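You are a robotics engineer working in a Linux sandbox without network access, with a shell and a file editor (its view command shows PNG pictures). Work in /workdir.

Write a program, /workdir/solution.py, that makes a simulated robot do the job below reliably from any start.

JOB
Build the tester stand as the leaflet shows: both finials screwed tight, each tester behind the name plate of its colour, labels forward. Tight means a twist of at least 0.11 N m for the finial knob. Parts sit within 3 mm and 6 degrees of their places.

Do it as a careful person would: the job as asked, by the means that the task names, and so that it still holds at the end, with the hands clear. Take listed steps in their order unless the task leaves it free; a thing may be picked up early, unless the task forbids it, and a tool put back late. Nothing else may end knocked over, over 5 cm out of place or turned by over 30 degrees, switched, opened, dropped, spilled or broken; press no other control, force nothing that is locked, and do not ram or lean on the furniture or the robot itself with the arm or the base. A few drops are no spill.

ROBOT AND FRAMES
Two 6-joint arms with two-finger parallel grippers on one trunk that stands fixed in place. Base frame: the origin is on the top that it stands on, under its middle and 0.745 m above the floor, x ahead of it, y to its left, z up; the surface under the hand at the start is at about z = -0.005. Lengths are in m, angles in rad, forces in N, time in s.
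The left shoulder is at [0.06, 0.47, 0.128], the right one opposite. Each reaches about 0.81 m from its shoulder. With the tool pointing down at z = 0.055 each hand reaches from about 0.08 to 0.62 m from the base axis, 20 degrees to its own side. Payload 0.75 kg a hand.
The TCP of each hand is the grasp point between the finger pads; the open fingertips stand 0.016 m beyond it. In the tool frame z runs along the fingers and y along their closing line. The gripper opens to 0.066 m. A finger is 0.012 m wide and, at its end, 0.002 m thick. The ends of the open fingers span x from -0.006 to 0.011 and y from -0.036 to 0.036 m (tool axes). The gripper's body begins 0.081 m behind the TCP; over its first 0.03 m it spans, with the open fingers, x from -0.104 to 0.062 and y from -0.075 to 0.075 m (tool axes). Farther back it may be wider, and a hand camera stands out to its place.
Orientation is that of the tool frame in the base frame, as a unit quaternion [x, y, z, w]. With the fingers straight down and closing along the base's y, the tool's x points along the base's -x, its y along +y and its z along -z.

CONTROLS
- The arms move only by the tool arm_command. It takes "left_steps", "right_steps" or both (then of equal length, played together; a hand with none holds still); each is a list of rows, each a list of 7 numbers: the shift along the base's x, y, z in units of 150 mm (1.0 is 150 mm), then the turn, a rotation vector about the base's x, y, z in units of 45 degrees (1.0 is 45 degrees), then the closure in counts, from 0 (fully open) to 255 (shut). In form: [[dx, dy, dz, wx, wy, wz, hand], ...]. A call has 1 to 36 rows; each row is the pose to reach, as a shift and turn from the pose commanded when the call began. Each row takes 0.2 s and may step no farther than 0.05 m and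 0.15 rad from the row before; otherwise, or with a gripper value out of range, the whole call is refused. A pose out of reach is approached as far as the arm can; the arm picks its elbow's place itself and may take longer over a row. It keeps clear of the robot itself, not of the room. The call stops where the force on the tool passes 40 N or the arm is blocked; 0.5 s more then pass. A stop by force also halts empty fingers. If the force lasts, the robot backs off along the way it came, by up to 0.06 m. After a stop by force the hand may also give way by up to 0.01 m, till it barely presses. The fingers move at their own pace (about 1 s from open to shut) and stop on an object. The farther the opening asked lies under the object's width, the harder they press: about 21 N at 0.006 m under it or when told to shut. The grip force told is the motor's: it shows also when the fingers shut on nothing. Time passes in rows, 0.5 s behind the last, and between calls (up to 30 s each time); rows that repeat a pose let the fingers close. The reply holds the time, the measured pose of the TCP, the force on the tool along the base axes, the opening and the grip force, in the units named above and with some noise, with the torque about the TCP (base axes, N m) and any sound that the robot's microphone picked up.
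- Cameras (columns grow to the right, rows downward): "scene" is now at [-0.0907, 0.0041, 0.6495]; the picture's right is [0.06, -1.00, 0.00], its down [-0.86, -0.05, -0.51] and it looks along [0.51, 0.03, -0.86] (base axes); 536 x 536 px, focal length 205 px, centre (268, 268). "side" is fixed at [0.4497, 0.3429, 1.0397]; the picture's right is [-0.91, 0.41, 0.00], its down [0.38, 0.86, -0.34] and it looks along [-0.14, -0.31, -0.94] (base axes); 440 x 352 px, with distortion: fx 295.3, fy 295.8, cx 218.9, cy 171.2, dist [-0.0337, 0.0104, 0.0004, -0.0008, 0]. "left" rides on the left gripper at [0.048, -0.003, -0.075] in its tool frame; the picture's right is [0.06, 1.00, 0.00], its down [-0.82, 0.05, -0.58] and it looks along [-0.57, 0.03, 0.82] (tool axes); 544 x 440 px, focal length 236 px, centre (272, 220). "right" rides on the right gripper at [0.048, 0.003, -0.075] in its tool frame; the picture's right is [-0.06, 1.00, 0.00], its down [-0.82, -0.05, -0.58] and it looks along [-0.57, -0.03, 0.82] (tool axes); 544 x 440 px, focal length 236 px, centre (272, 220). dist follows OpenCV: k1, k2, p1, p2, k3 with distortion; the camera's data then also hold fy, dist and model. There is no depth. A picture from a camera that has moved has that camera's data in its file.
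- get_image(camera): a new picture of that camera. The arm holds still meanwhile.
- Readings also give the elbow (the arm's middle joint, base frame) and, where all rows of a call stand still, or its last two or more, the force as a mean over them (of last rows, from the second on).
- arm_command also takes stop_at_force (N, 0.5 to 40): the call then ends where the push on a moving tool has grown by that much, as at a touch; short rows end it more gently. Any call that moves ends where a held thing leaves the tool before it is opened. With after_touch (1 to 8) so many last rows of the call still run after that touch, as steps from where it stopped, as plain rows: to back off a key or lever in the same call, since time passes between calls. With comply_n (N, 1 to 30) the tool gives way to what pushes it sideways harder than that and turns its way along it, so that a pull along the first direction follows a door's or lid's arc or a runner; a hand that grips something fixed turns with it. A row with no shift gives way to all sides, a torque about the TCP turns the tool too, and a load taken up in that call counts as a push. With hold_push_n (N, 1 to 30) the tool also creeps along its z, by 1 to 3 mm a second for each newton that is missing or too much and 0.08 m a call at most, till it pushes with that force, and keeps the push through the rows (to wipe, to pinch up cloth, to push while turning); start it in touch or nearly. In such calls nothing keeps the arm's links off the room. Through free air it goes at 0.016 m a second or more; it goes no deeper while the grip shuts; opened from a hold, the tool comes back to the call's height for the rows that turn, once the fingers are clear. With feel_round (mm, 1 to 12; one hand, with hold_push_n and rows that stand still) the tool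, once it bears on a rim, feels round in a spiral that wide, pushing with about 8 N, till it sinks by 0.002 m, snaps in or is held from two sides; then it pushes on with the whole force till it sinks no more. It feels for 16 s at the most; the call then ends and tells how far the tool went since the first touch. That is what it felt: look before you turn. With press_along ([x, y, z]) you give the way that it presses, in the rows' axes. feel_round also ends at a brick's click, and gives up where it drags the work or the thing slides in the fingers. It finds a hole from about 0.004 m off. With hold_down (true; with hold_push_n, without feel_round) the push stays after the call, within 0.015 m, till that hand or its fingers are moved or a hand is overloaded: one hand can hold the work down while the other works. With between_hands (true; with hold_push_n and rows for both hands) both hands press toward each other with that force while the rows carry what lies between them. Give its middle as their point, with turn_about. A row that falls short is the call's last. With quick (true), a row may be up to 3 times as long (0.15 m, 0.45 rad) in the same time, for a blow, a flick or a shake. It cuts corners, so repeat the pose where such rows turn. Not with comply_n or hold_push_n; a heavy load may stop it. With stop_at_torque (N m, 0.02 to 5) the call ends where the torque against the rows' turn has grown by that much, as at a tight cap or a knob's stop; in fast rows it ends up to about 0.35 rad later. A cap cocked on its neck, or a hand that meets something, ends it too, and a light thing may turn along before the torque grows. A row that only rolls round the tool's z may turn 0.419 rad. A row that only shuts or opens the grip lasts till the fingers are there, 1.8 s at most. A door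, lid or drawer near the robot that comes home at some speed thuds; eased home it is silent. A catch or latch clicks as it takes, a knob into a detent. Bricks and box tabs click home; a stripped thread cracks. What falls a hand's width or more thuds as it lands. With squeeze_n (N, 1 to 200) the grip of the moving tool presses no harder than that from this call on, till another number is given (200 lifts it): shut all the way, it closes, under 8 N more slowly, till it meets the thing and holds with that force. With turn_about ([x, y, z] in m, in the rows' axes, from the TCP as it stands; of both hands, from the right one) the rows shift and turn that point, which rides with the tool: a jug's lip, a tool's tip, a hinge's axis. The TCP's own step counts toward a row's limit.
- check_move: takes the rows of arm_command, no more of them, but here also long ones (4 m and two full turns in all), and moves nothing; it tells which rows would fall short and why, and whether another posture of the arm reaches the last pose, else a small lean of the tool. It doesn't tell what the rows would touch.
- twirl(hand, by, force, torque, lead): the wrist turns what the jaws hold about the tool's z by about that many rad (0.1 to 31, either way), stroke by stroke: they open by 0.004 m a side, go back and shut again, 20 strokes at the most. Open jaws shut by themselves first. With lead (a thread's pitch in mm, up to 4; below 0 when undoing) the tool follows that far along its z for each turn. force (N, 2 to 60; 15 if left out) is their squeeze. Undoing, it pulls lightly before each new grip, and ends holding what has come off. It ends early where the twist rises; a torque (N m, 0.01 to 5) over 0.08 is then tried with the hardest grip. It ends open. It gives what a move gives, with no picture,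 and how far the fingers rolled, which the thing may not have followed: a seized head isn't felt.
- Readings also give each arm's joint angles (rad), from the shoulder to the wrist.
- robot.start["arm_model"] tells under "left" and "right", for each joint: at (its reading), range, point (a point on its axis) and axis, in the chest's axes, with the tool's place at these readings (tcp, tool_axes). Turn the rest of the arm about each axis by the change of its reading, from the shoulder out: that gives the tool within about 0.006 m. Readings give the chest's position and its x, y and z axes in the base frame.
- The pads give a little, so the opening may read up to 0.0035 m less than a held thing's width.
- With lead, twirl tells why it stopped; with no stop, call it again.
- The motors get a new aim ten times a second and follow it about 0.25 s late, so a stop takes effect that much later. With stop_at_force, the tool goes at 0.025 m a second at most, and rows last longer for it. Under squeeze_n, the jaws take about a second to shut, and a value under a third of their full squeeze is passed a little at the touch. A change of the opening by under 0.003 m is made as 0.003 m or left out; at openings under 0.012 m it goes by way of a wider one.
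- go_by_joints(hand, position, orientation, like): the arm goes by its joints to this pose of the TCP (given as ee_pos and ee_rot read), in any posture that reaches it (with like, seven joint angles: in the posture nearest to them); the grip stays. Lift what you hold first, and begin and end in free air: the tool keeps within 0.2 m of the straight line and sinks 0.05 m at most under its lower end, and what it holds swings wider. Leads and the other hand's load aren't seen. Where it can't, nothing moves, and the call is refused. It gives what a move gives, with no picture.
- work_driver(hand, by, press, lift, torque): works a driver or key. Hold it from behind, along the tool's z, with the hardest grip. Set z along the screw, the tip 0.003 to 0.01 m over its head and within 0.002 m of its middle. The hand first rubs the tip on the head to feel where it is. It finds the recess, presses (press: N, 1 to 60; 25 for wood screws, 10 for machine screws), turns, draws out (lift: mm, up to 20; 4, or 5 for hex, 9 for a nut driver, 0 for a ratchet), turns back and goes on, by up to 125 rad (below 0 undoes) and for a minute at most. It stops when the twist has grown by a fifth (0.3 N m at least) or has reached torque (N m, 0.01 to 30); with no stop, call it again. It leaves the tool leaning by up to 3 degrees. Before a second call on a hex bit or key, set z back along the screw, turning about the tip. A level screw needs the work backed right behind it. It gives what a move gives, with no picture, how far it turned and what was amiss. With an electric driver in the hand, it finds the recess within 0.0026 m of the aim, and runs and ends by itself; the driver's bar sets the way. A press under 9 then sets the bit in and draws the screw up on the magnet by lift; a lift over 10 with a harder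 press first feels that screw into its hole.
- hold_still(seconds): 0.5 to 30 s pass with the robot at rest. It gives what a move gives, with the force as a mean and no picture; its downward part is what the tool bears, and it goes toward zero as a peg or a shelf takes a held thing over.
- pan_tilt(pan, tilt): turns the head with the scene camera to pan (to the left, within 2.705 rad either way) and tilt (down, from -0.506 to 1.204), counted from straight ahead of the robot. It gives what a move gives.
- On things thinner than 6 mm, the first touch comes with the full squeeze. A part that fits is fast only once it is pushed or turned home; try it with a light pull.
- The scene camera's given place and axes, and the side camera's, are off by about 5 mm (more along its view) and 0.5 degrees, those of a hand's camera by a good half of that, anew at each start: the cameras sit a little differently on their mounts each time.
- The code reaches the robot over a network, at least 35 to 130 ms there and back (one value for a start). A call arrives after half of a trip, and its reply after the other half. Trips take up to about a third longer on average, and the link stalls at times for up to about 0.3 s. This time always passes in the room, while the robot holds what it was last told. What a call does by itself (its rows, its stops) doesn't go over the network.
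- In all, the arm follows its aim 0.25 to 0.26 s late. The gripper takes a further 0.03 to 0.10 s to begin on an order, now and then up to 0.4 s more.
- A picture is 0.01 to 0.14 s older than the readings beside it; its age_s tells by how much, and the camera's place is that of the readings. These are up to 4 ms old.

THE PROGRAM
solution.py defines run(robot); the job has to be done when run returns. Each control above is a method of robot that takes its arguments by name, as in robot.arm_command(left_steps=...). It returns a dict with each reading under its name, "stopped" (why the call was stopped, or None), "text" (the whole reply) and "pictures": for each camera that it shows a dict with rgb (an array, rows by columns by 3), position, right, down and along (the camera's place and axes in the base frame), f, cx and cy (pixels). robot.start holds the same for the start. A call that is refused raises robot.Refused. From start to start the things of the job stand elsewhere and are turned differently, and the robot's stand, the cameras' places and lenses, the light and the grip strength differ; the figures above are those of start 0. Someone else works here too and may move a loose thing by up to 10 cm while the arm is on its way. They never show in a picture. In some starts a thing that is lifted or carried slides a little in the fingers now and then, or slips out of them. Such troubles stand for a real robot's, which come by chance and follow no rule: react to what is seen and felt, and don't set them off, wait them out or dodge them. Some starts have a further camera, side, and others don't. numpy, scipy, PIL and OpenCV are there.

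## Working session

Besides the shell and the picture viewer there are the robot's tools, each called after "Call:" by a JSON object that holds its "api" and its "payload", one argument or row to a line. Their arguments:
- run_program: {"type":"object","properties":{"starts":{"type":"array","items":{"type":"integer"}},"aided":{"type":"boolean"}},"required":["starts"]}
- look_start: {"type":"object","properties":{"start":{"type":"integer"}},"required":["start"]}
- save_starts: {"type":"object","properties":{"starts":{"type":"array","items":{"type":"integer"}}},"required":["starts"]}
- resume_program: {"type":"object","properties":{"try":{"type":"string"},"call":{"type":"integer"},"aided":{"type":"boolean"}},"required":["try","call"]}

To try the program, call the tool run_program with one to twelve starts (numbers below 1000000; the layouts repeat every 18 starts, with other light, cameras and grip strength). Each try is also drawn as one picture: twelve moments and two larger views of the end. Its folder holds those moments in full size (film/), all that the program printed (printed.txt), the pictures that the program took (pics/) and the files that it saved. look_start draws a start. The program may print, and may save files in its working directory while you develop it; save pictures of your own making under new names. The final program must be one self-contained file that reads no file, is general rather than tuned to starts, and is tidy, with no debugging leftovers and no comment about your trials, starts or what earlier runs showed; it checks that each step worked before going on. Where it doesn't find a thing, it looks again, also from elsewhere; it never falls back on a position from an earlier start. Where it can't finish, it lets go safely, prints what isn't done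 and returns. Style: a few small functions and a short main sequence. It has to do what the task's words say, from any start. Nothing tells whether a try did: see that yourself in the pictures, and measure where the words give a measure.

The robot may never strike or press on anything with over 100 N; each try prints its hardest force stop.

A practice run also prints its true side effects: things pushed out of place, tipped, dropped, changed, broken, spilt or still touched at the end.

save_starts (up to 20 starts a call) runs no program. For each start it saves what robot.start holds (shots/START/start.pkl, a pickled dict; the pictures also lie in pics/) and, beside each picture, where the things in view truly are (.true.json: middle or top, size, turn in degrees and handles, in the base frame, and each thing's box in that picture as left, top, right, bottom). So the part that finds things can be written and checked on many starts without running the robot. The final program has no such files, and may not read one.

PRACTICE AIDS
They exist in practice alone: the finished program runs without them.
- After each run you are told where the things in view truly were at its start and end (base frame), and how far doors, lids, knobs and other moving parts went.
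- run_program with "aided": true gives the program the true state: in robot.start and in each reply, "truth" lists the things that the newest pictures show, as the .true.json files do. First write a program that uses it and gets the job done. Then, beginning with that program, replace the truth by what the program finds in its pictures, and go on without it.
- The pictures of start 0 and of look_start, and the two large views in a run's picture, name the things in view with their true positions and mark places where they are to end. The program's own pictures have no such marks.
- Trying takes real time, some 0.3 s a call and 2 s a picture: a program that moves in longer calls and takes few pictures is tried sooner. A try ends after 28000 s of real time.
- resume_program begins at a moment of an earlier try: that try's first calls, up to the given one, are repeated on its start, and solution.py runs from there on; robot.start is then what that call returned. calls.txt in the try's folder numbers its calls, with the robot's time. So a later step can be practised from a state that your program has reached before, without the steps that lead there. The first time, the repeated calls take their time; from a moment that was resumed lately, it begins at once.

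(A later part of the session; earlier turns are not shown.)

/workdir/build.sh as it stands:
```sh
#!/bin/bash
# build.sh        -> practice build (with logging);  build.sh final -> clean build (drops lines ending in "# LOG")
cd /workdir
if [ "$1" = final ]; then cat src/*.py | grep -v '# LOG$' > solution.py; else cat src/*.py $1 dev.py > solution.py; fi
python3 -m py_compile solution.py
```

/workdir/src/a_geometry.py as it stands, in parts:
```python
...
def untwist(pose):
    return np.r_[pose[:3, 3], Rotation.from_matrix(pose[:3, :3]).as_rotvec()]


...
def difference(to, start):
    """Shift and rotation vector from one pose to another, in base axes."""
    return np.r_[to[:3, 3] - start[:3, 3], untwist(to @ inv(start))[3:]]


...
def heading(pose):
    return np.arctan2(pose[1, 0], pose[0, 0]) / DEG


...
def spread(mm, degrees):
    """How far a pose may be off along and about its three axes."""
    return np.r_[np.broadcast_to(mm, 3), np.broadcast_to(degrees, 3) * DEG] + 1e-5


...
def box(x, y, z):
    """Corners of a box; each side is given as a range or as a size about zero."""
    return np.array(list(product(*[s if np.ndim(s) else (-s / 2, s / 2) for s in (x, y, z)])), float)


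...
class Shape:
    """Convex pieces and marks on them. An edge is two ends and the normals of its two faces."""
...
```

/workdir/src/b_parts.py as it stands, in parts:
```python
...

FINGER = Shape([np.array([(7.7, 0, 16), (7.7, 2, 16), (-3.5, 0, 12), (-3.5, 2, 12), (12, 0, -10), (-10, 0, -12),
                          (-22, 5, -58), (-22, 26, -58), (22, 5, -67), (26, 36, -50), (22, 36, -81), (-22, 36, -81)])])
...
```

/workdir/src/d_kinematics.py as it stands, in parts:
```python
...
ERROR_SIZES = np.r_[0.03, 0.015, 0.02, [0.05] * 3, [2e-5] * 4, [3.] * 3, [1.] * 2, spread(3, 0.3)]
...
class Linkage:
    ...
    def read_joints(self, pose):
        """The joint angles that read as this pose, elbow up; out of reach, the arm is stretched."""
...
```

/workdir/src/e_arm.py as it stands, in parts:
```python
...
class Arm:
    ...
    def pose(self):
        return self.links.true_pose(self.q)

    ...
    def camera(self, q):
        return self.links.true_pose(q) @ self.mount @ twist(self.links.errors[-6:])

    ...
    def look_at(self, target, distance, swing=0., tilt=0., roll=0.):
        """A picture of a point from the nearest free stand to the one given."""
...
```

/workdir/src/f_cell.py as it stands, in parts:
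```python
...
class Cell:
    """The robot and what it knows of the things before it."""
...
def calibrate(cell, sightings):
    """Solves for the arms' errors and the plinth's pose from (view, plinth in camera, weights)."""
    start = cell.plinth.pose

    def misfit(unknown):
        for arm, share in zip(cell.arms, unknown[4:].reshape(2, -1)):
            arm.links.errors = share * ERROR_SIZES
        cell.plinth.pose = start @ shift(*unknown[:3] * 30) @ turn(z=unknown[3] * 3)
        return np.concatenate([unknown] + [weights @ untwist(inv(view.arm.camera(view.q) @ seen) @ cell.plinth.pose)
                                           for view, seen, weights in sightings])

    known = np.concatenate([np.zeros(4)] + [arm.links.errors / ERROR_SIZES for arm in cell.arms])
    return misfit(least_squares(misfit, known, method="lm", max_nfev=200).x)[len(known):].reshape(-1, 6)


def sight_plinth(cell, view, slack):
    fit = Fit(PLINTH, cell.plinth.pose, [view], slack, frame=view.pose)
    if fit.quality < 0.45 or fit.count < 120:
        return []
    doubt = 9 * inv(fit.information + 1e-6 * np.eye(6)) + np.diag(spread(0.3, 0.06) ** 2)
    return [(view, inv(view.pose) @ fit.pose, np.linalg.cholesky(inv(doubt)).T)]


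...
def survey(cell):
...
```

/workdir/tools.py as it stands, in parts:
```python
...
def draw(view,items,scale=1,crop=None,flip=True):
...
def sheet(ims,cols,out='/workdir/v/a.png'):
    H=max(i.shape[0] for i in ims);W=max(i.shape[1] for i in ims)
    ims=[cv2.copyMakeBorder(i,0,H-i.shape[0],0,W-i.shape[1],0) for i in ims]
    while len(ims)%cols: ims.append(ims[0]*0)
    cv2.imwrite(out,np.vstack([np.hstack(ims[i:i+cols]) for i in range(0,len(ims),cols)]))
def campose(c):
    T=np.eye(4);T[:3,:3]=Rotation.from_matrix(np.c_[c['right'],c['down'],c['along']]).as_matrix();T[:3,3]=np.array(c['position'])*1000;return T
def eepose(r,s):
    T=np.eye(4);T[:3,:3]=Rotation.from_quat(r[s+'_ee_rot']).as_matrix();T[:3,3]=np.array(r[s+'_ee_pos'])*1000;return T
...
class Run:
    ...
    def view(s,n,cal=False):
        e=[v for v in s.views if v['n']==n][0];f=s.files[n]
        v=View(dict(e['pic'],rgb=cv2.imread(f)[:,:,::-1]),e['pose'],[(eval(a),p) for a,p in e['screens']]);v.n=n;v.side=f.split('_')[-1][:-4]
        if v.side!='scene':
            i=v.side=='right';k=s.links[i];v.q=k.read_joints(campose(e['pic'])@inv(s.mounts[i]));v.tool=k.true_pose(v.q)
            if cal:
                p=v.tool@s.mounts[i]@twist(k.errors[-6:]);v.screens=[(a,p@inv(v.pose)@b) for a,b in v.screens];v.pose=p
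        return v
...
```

View /workdir/v/a.png

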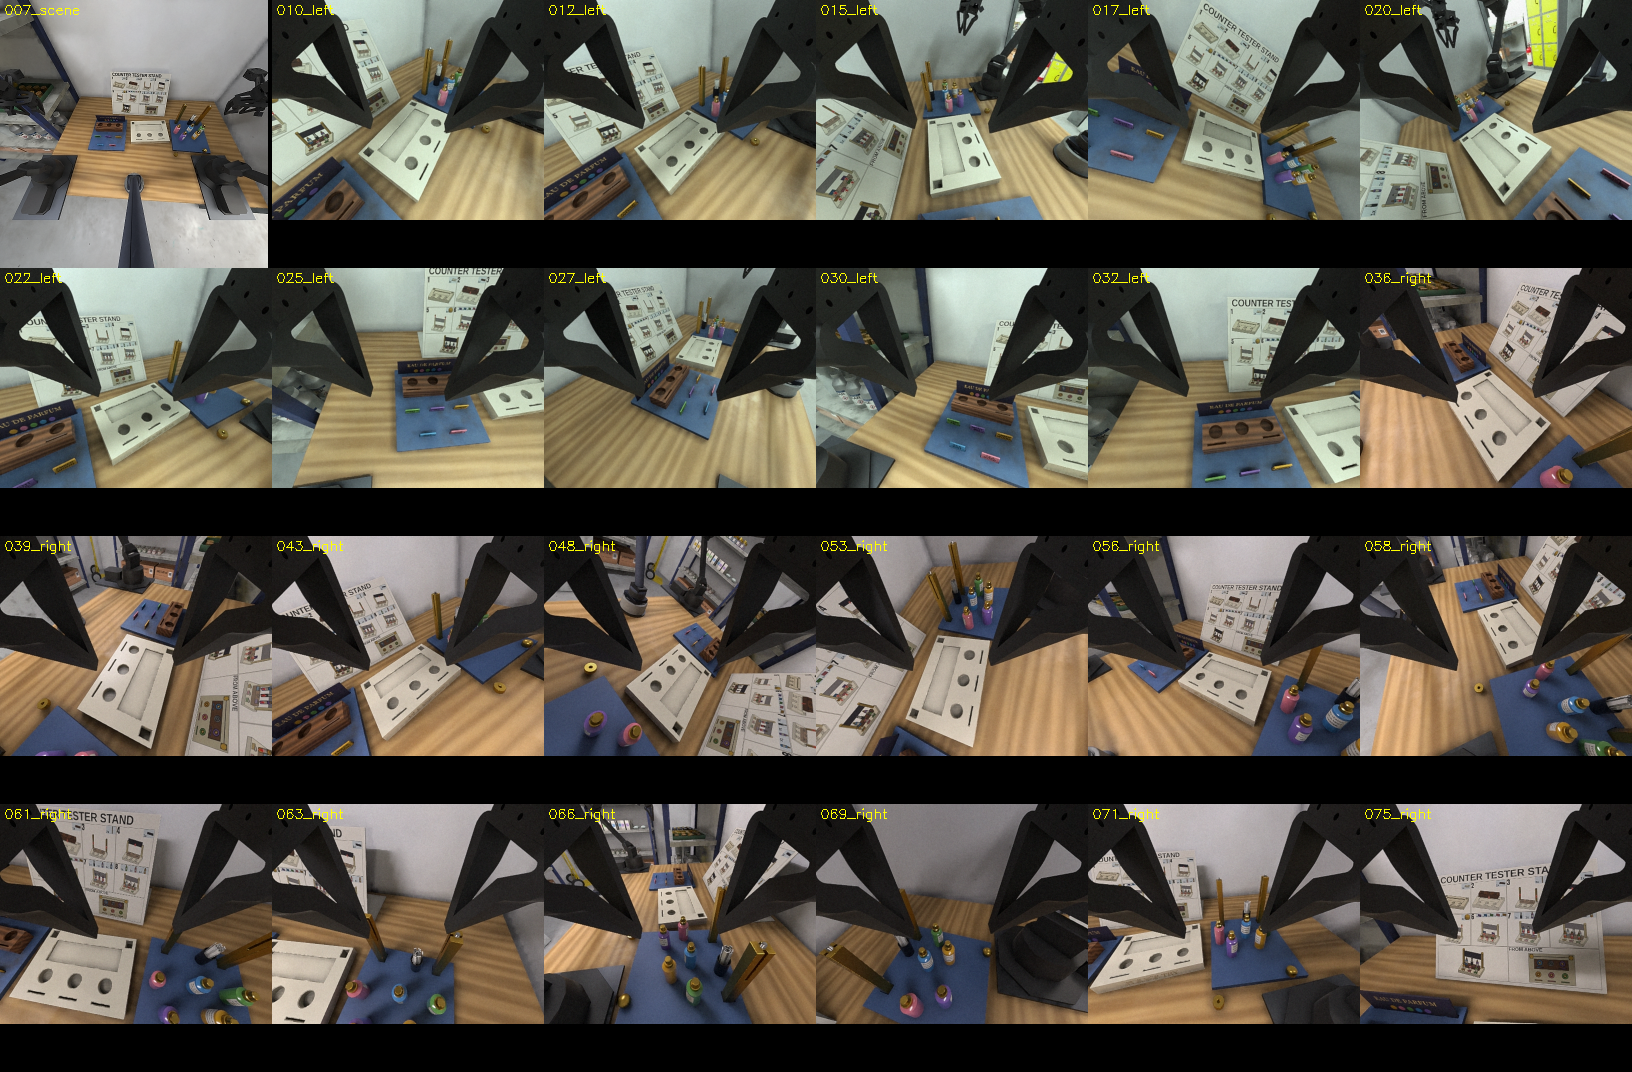

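View /workdir/v/b.png

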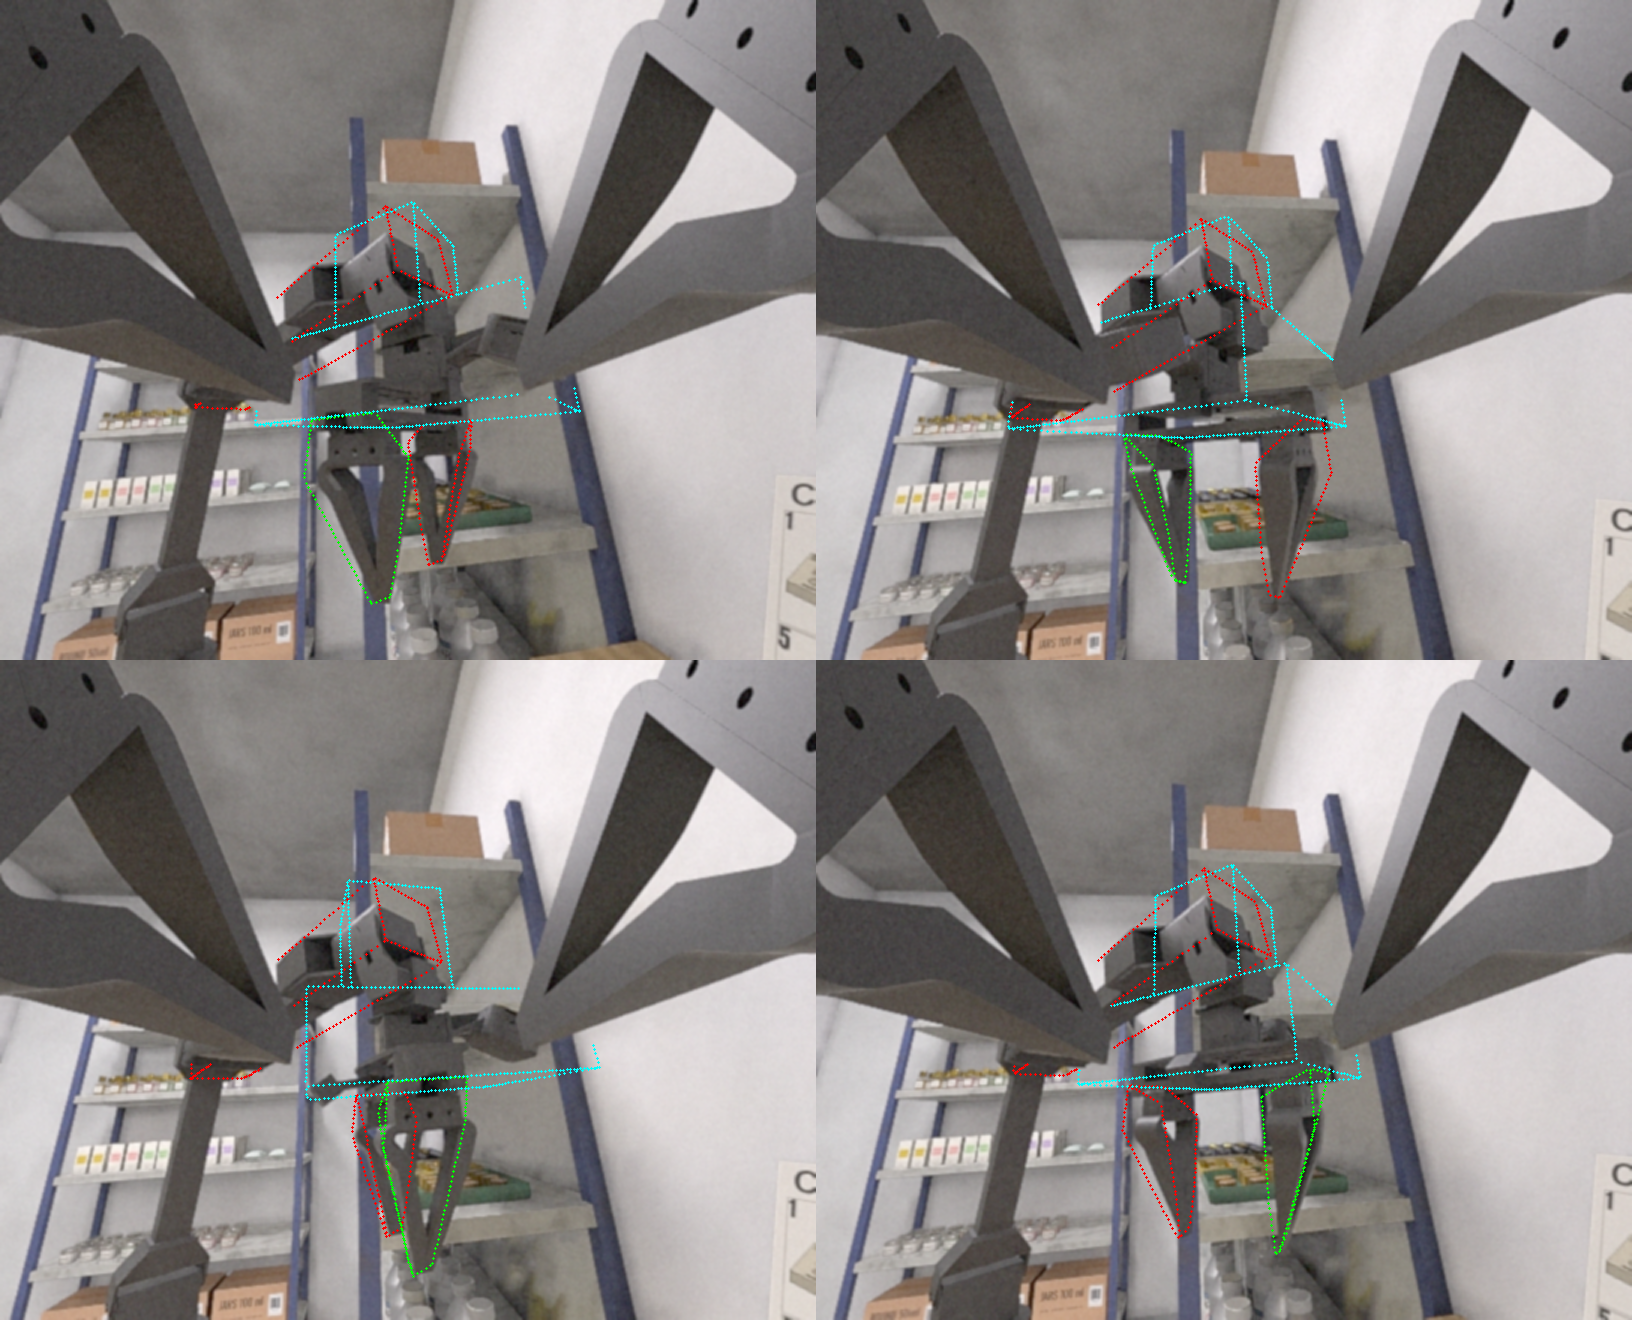

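```bash
cd /workdir && python3 - <<'E'
from tools import *
r=Run()
FINGER=Shape([np.array([(7.7, 0, 16), (7.7, 2, 16), (-3.5, 0, 12), (-3.5, 2, 12), (13, 0, -10), (-10, 0, -12),
  (-22, 5, -58), (-26, 28, -50), (22, 6, -67), (27, 33, -48), (22, 30, -81), (-22, 30, -81),(22,4,-81),(-22,4,-81)])])
PALM=Shape([box((-24,24),150,(-104,-81)),box((-104,-20),46,(-135,-88)),box((-25,25),64,(-215,-100))])
ims=[]
for e in r.views[-4:]:
    v=r.view(e['n']);T=v.screens[4][1];sol=[(FINGER,v.screens[2][1]),(FINGER,v.screens[3][1]),(PALM,T)];v.screens=v.screens[:2];v.rgb=(v.rgb/255)**.5*300
    ims.append(draw(v,sol,3.5)[480:1450,650:1400])
sheet([cv2.resize(i,None,fx=.62,fy=.62,interpolation=cv2.INTER_AREA) for i in ims],4,'v/b.png')
E
```

```text
(no output)
```

View /workdir/v/b.png

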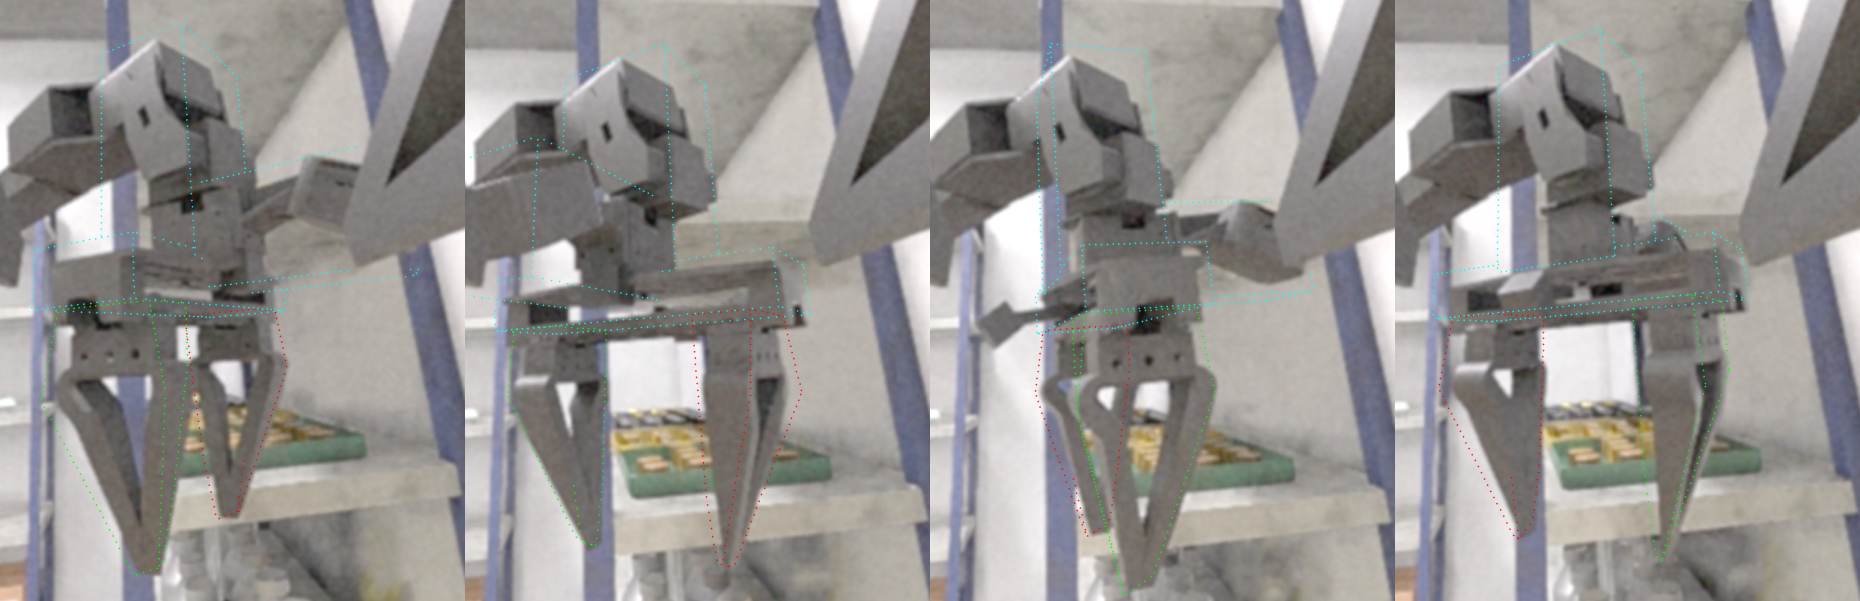

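```bash
cd /workdir && python3 - <<'E'
s=open('src/b_parts.py').read()
s=s[:s.index('FINGER = ')]+'''FINGER = Shape([np.array([(7.7, 0, 16), (7.7, 2, 16), (-3.5, 0, 12), (-3.5, 2, 12), (13, 0, -10), (-10, 0, -12), (-22, 5, -58),
                          (-24, 24, -54), (22, 8, -67), (27, 31, -52), *box(44, (8, 28), (-81, -80))])])
PALM = Shape([box(48, 150, (-104, -81)), box((-104, -20), 46, (-138, -88)), box((20, 62), 26, (-102, -68)),
              box(56, 68, (-215, -100))])
LINK = Shape([box((-320, 25), 64, 56)])
'''
open('src/b_parts.py','w').write(s)
E
cat > t2.py <<'E'
from tools import *
r=Run(sys.argv[1]);P=r.things[0][2];print(untwist(P)[:3],heading(P))
for e in r.errors: print(e/ERROR_SIZES)
for f in r.fits:
    if f['who']=='sight_plinth' and f['count']>120:
        n,p=f['views'][0];v=r.view(n,True);c=r.calls[n-2]['r']
        print(n,v.side,difference(v.pose@inv(p)@f['pose'],P)/spread(1,1),'creep',(v.q-r.links[v.side=='right'].read_joints(eepose(c,v.side)))*1e3)
for i,c in enumerate(r.calls):
    if c['name']=='get_image' and c['args']['camera']!='scene':
        a,b,l=c['aims'][c['args']['camera']=='right'];print(i,np.round((b+l)*1e3),np.sign(l))
E
python3 t2.py 7
```

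```text
[ 349.46 -104.6   -13.07] -87.8889924365374
[ 0.42  0.76 -0.24  0.15  0.27 -0.8   0.21  0.47  0.27  0.16  0.11 -0.43  0.55 -0.43  0.05  0.36 -0.45 -1.65  0.5   0.21  0.  ]
[ 0.66  0.68 -0.3  -1.08 -0.52 -1.08 -0.06 -0.51  1.47 -0.06 -0.11  0.44 -0.55 -1.53 -0.13  0.2   0.19 -0.18  1.29  0.4   0.12]
8 left [ 0.7  -0.27 -0.18  0.05 -0.38  0.02] creep [-0.16 -1.3   2.65  0.15 -3.49  1.01]
10 left [ 1.57 -0.32  0.35 -0.07 -0.15 -0.05] creep [-0.74 -2.11  3.47  1.41 -1.93 -2.02]
12 left [-0.31  0.78  0.1   0.09  0.08  0.03] creep [-0.   -0.33  1.07 -0.34 -1.92  0.48]
14 left [ 1.8  -0.01  0.05 -0.05 -0.26 -0.07] creep [-0.57  0.16  0.06 -0.23 -1.02 -0.48]
16 left [-0.72  1.15  0.38  0.17  0.14  0.04] creep [-0.14 -1.7   2.06 -0.76 -3.24  0.47]
18 left [ 2.08 -0.39  0.16 -0.02 -0.18 -0.09] creep [ 0.66 -1.02  2.15 -0.64 -1.55  0.72]
22 left [-2.55 -0.37  1.5  -0.08  0.23 -0.09] creep [ 0.99 -0.48  0.56  0.29 -0.88 -0.08]
24 left [ 0.86 -2.27 -0.19 -0.28 -0.07  0.03] creep [ 0.28  1.08 -1.47 -0.38  1.09  0.48]
26 left [-0.81  1.48 -0.29  0.13  0.19  0.07] creep [ 0.34 -0.61  0.8   0.15 -1.03  2.  ]
29 right [ 0.9  -0.36  0.03 -0.03 -0.32 -0.13] creep [ 0.19  0.11  0.62  0.88 -0.47  1.19]
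31 right [ 0.12 -1.52  0.33 -0.2  -0.05 -0.16] creep [ 0.07  0.98 -1.2  -1.04  1.43  1.01]
34 right [ 0.6  -1.03 -0.34 -0.37  0.11 -0.27] creep [-0.66  1.78 -2.56 -1.15  1.02  0.42]
37 right [ 1.55 -0.95  0.79  0.   -0.24 -0.28] creep [ 0.41 -0.65  1.15 -1.72 -0.37  1.8 ]
40 right [ 0.53 -0.96  0.53 -0.18 -0.39 -0.13] creep [ 0.77  2.1  -3.53 -1.17  2.81  0.35]
42 right [ 1.96  0.38 -0.55  0.22 -0.25  0.14] creep [ 0.88 -0.09  0.78 -1.33 -0.86  2.98]
44 right [ 0.81  0.44 -0.83 -0.11 -0.1  -0.05] creep [ 0.5  -0.1  -0.38  0.11 -0.91  3.17]
46 right [ 0.23 -0.91 -0.02  0.02  0.07 -0.17] creep [-0.15  0.54 -0.83  1.    1.26  2.24]
48 right [ 0.59 -0.63 -0.34  0.08  0.18 -0.27] creep [-0.51 -0.72  0.33  0.    0.27  0.7 ]
50 right [-0.3  -2.03  0.16 -0.12 -0.01 -0.05] creep [ 0.44 -1.49  1.54 -1.25 -0.09  1.53]
54 right [ 0.87 -0.06 -0.52 -0.02  0.18  0.01] creep [-0.61  1.14 -0.67  0.11 -0.42  1.24]
7 [ -8.   1. -17.   0.   6.   7.] [-1.  1. -1. -1. -1.  1.]
9 [ -0. -29.   8.  -3.  -5.  -9.] [-1. -1.  1.  1.  1. -1.]
11 [-4. -8. -2. 16. -6.  4.] [ 1.  1. -1. -1.  1.  1.]
13 [  3. -21.   9. -23. -13.  13.] [-1. -1.  1.  1. -1. -1.]
15 [ -1. -15.  10.  16. -24.   1.] [ 1.  1. -1. -1.  1.  1.]
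17 [ -1. -21.  -3. -12.  -0.  -1.] [-1. -1.  1.  1.  1. -1.]
19 [ 19.  -8.  14. -16.  -6.  16.] [ 1. -1.  1. -1.  1.  1.]
21 [-12.  -6.  14.  17. -15.  -5.] [ 1. -1.  1. -1. -1.  1.]
23 [  8.  -6.   3. -15. -20.  -4.] [-1.  1. -1.  1.  1. -1.]
25 [ 10.   6. -15.  -9.  -0.  13.] [ 1.  1. -1. -1. -1.  1.]
28 [  7.   6. -14.  -4.   0.   1.] [ 1.  1. -1.  1. -1. -1.]
30 [  5. -31.  18. -16. -25.  -1.] [-1. -1.  1. -1. -1. -1.]
33 [ -5. -32.  19.  18. -24.  -4.] [ 1. -1.  1.  1. -1.  1.]
36 [ 10. -21.  21. -16. -34.  17.] [-1. -1.  1.  1. -1. -1.]
39 [  0. -16.  16.  15. -28.  -2.] [ 1.  1. -1. -1.  1.  1.]
41 [ 0. -5.  6.  1. -4. -5.] [ 1. -1.  1. -1. -1. -1.]
43 [ 3.  5.  3. -9. -8.  3.] [-1.  1.  1.  1.  1. -1.]
45 [ -7.   4. -10.  -0.   3.   7.] [-1.  1. -1. -1.  1.  1.]
47 [-9. -9.  1. -2. -3. -3.] [-1. -1.  1.  1. -1. -1.]
49 [  5. -20.  15. -11. -20.  -1.] [-1. -1.  1.  1.  1. -1.]
51 [ -5. -23.  20.  17. -23.  -2.] [ 1. -1.  1.  1. -1.  1.]
53 [-10.  -9.  10.  11. -16. -15.] [ 1. -1.  1. -1. -1. -1.]
56 [  6.  -1. -13.   2.  -5.   6.] [ 1.  1. -1. -1. -1.  1.]
60 [ 10.  -4. -10. -15.  -9.  10.] [ 1.  1. -1.  1. -1. -1.]
63 [ 14. -27.   4. -27. -17.  26.] [ 1. -1.  1. -1. -1.  1.]
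66 [ 10. -24. -11. -28.  -8.  27.] [ 1. -1. -1. -1. -1.  1.]
69 [ -5.  -2. -11.  -6.  -2.   9.] [-1.  1. -1. -1.  1.  1.]
```

```bash
cd /workdir && python3 - <<'E'
from tools import *
r=Run(7)
print(r.views[1]['pic'],r.calls[7]['r'].keys(),r.calls[7]['r']['text'][:300])
for e in r.views[1:22]:
    n=e['n'];s=r.calls[n-1]['args']['camera'];c=r.calls[n-2]['r']
    print(n,s,untwist(inv(eepose(c,s))@campose(e['pic'])@inv(r.mounts[s=='right']))*[1,1,1,1e3,1e3,1e3],e['pic']['age_s'])
E
```

```text
{'position': array([0.25, 0.06, 0.31]), 'right': array([ 0.85,  0.53, -0.01]), 'down': array([ 0.37, -0.57,  0.73]), 'along': array([ 0.38, -0.62, -0.68]), 'f': 236.1, 'cx': 272.0, 'cy': 220.0, 'age_s': 0.024} dict_keys(['stopped', 'text', 'taken', 'truth']) taken
8 left [-0.16 -0.06  0.11  0.01 -2.15  1.19] 0.024
10 left [ 0.28  0.09 -0.12 -0.77 -1.3  -1.08] 0.044
12 left [-0.15  0.14  0.14 -0.77 -0.98  0.35] 0.033
14 left [ 0.23 -0.24  0.09  0.91  0.23 -0.12] 0.048
16 left [-0.28  0.21 -0.27 -2.86 -0.8   0.37] 0.043
18 left [0.08 0.26 0.19 0.56 0.14 0.32] 0.045
20 left [ 0.05 -0.15  0.23 -0.63 -1.29  0.8 ] 0.047
22 left [ 0.21  0.2   0.02 -1.04 -0.19 -1.06] 0.053
24 left [-0.02 -0.15 -0.12 -0.86  0.35  0.13] 0.048
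26 left [-0.05  0.14  0.01  0.19 -0.82  1.7 ] 0.054
29 right [ 0.05  0.24  0.22 -0.91  0.26  1.13] 0.029
31 right [ 0.18 -0.06  0.07 -0.95  1.29  1.07] 0.055
34 right [-0.28  0.58  0.04 -0.08 -1.28  1.29] 0.035
37 right [ 0.19  0.36  0.12 -0.55  1.36  0.87] 0.029
40 right [ 0.3   0.17 -0.12  0.24 -1.66 -0.43] 0.043
42 right [ 0.01 -0.    0.18  0.65 -0.83  1.82] 0.031
44 right [-0.26  0.03 -0.12  0.47 -1.27  2.63] 0.037
46 right [ 0.1   0.11 -0.06 -0.46  1.3   2.23] 0.033
48 right [ 0.19 -0.16 -0.15  0.02 -0.15  1.19] 0.025
50 right [ 0.11  0.47  0.13 -0.21  1.26  1.25] 0.054
52 right [-0.02  0.04  0.03 -1.68 -1.41  0.05] 0.026
```

```bash
cd /workdir && python3 - <<'E'
s=open('src/f_cell.py').read()
s=s.replace("untwist(inv(view.arm.camera(view.q) @ seen) @ cell.plinth.pose)","untwist(inv(view.arm.camera(view.q)) @ cell.plinth.pose @ seen)")
s=s.replace("[(view, inv(view.pose) @ fit.pose,","[(view, inv(fit.pose) @ view.pose,").replace("(view, plinth in camera, weights)","(view, camera on plinth, weights)")
open('src/f_cell.py','w').write(s)
E
cat >> tools.py <<'E'
def fake_cell(r):
    class R: start=r.start
    c=Cell(R)
    for a,e in zip(c.arms,r.errors): a.links.errors=e.copy()
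    return c
E
cat > t2.py <<'E'
from tools import *
r=Run(sys.argv[1]);c=fake_cell(r);S=[]
for f in r.fits:
    if f['who']=='sight_plinth' and f['count']>120:
        n,p=f['views'][0];v=r.view(n);v.arm=c.arms[v.side=='right'];c.plinth.pose=f['pose'];S+=sight_plinth(c,v,spread(8,3.5))
print(calibrate(c,S).std(1));P=c.plinth.pose;print(untwist(P)[:3],heading(P))
for a in c.arms: print(a.links.errors/ERROR_SIZES)
for v,seen,w in S: print(v.n,v.side,difference(v.arm.camera(v.q)@inv(seen),P)/spread(1,1))
E
python3 t2.py 7
```

```text
[0.41 0.21 0.16 0.31 0.33 0.35 0.19 0.5  0.36 0.36 0.15 0.35 0.28 0.56 0.7  0.32 0.24 0.31 0.29 0.25]
[ 347.28 -104.28  -11.08] -87.67454266418764
[ 0.27  0.42  0.06  0.12  0.27 -0.96  0.3  -0.04  0.87 -0.2   0.13 -0.11  0.41  0.19  0.17  0.29 -0.47 -1.79  0.74  0.39  0.12]
[ 0.9   0.42 -0.35 -1.07 -0.54 -1.05  0.19  0.01  0.63  0.19 -0.12  0.11 -0.42 -0.08  0.23  0.1  -0.06 -0.15  1.04  0.52  0.22]
8 left [ 0.13 -0.37 -0.44 -0.03 -0.43  0.  ]
10 left [ 0.3  -0.07 -0.31 -0.23 -0.1  -0.08]
12 left [ 0.05  0.24 -0.04  0.04 -0.01  0.02]
14 left [ 0.06 -0.4  -0.37 -0.28 -0.07 -0.17]
16 left [-0.09  0.15  0.57  0.04  0.06  0.04]
18 left [ 0.57 -0.34 -0.61 -0.22 -0.08 -0.13]
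22 left [-0.31  1.15  0.98 -0.    0.06 -0.04]
24 left [ 2.54 -2.22 -2.25 -0.41 -0.32  0.16]
26 left [-0.02  0.61  0.05 -0.03  0.2   0.04]
29 right [ 0.23  0.23 -0.47  0.13 -0.43  0.01]
31 right [ 0.09 -0.09  0.06 -0.07 -0.09 -0.04]
34 right [ 0.48 -0.01 -0.73 -0.31 -0.13 -0.14]
37 right [ 0.21  0.01  0.08  0.14 -0.22 -0.11]
40 right [-0.02  0.08 -0.1  -0.19 -0.56 -0.02]
42 right [ 1.32  0.51 -1.42  0.4  -0.42  0.3 ]
44 right [ 0.2   0.95 -0.73  0.1  -0.25  0.07]
46 right [-0.09  0.22 -0.12  0.16 -0.07 -0.04]
48 right [ 0.13  0.33  0.03  0.27  0.2  -0.07]
50 right [-0.18 -1.03  0.81  0.02 -0.07  0.09]
54 right [ 0.84  0.33 -0.58  0.18 -0.02  0.19]
```

```bash
cd /workdir && cat > src/z_main.py <<'E'


def run(robot):
    cell = Cell(robot)
    survey(cell)
    L, R = cell.arms
    R.look_at(np.array([560., 0, 100]), 260, -45, 40, 0)
E
./build.sh
```

```text
(no output)
```

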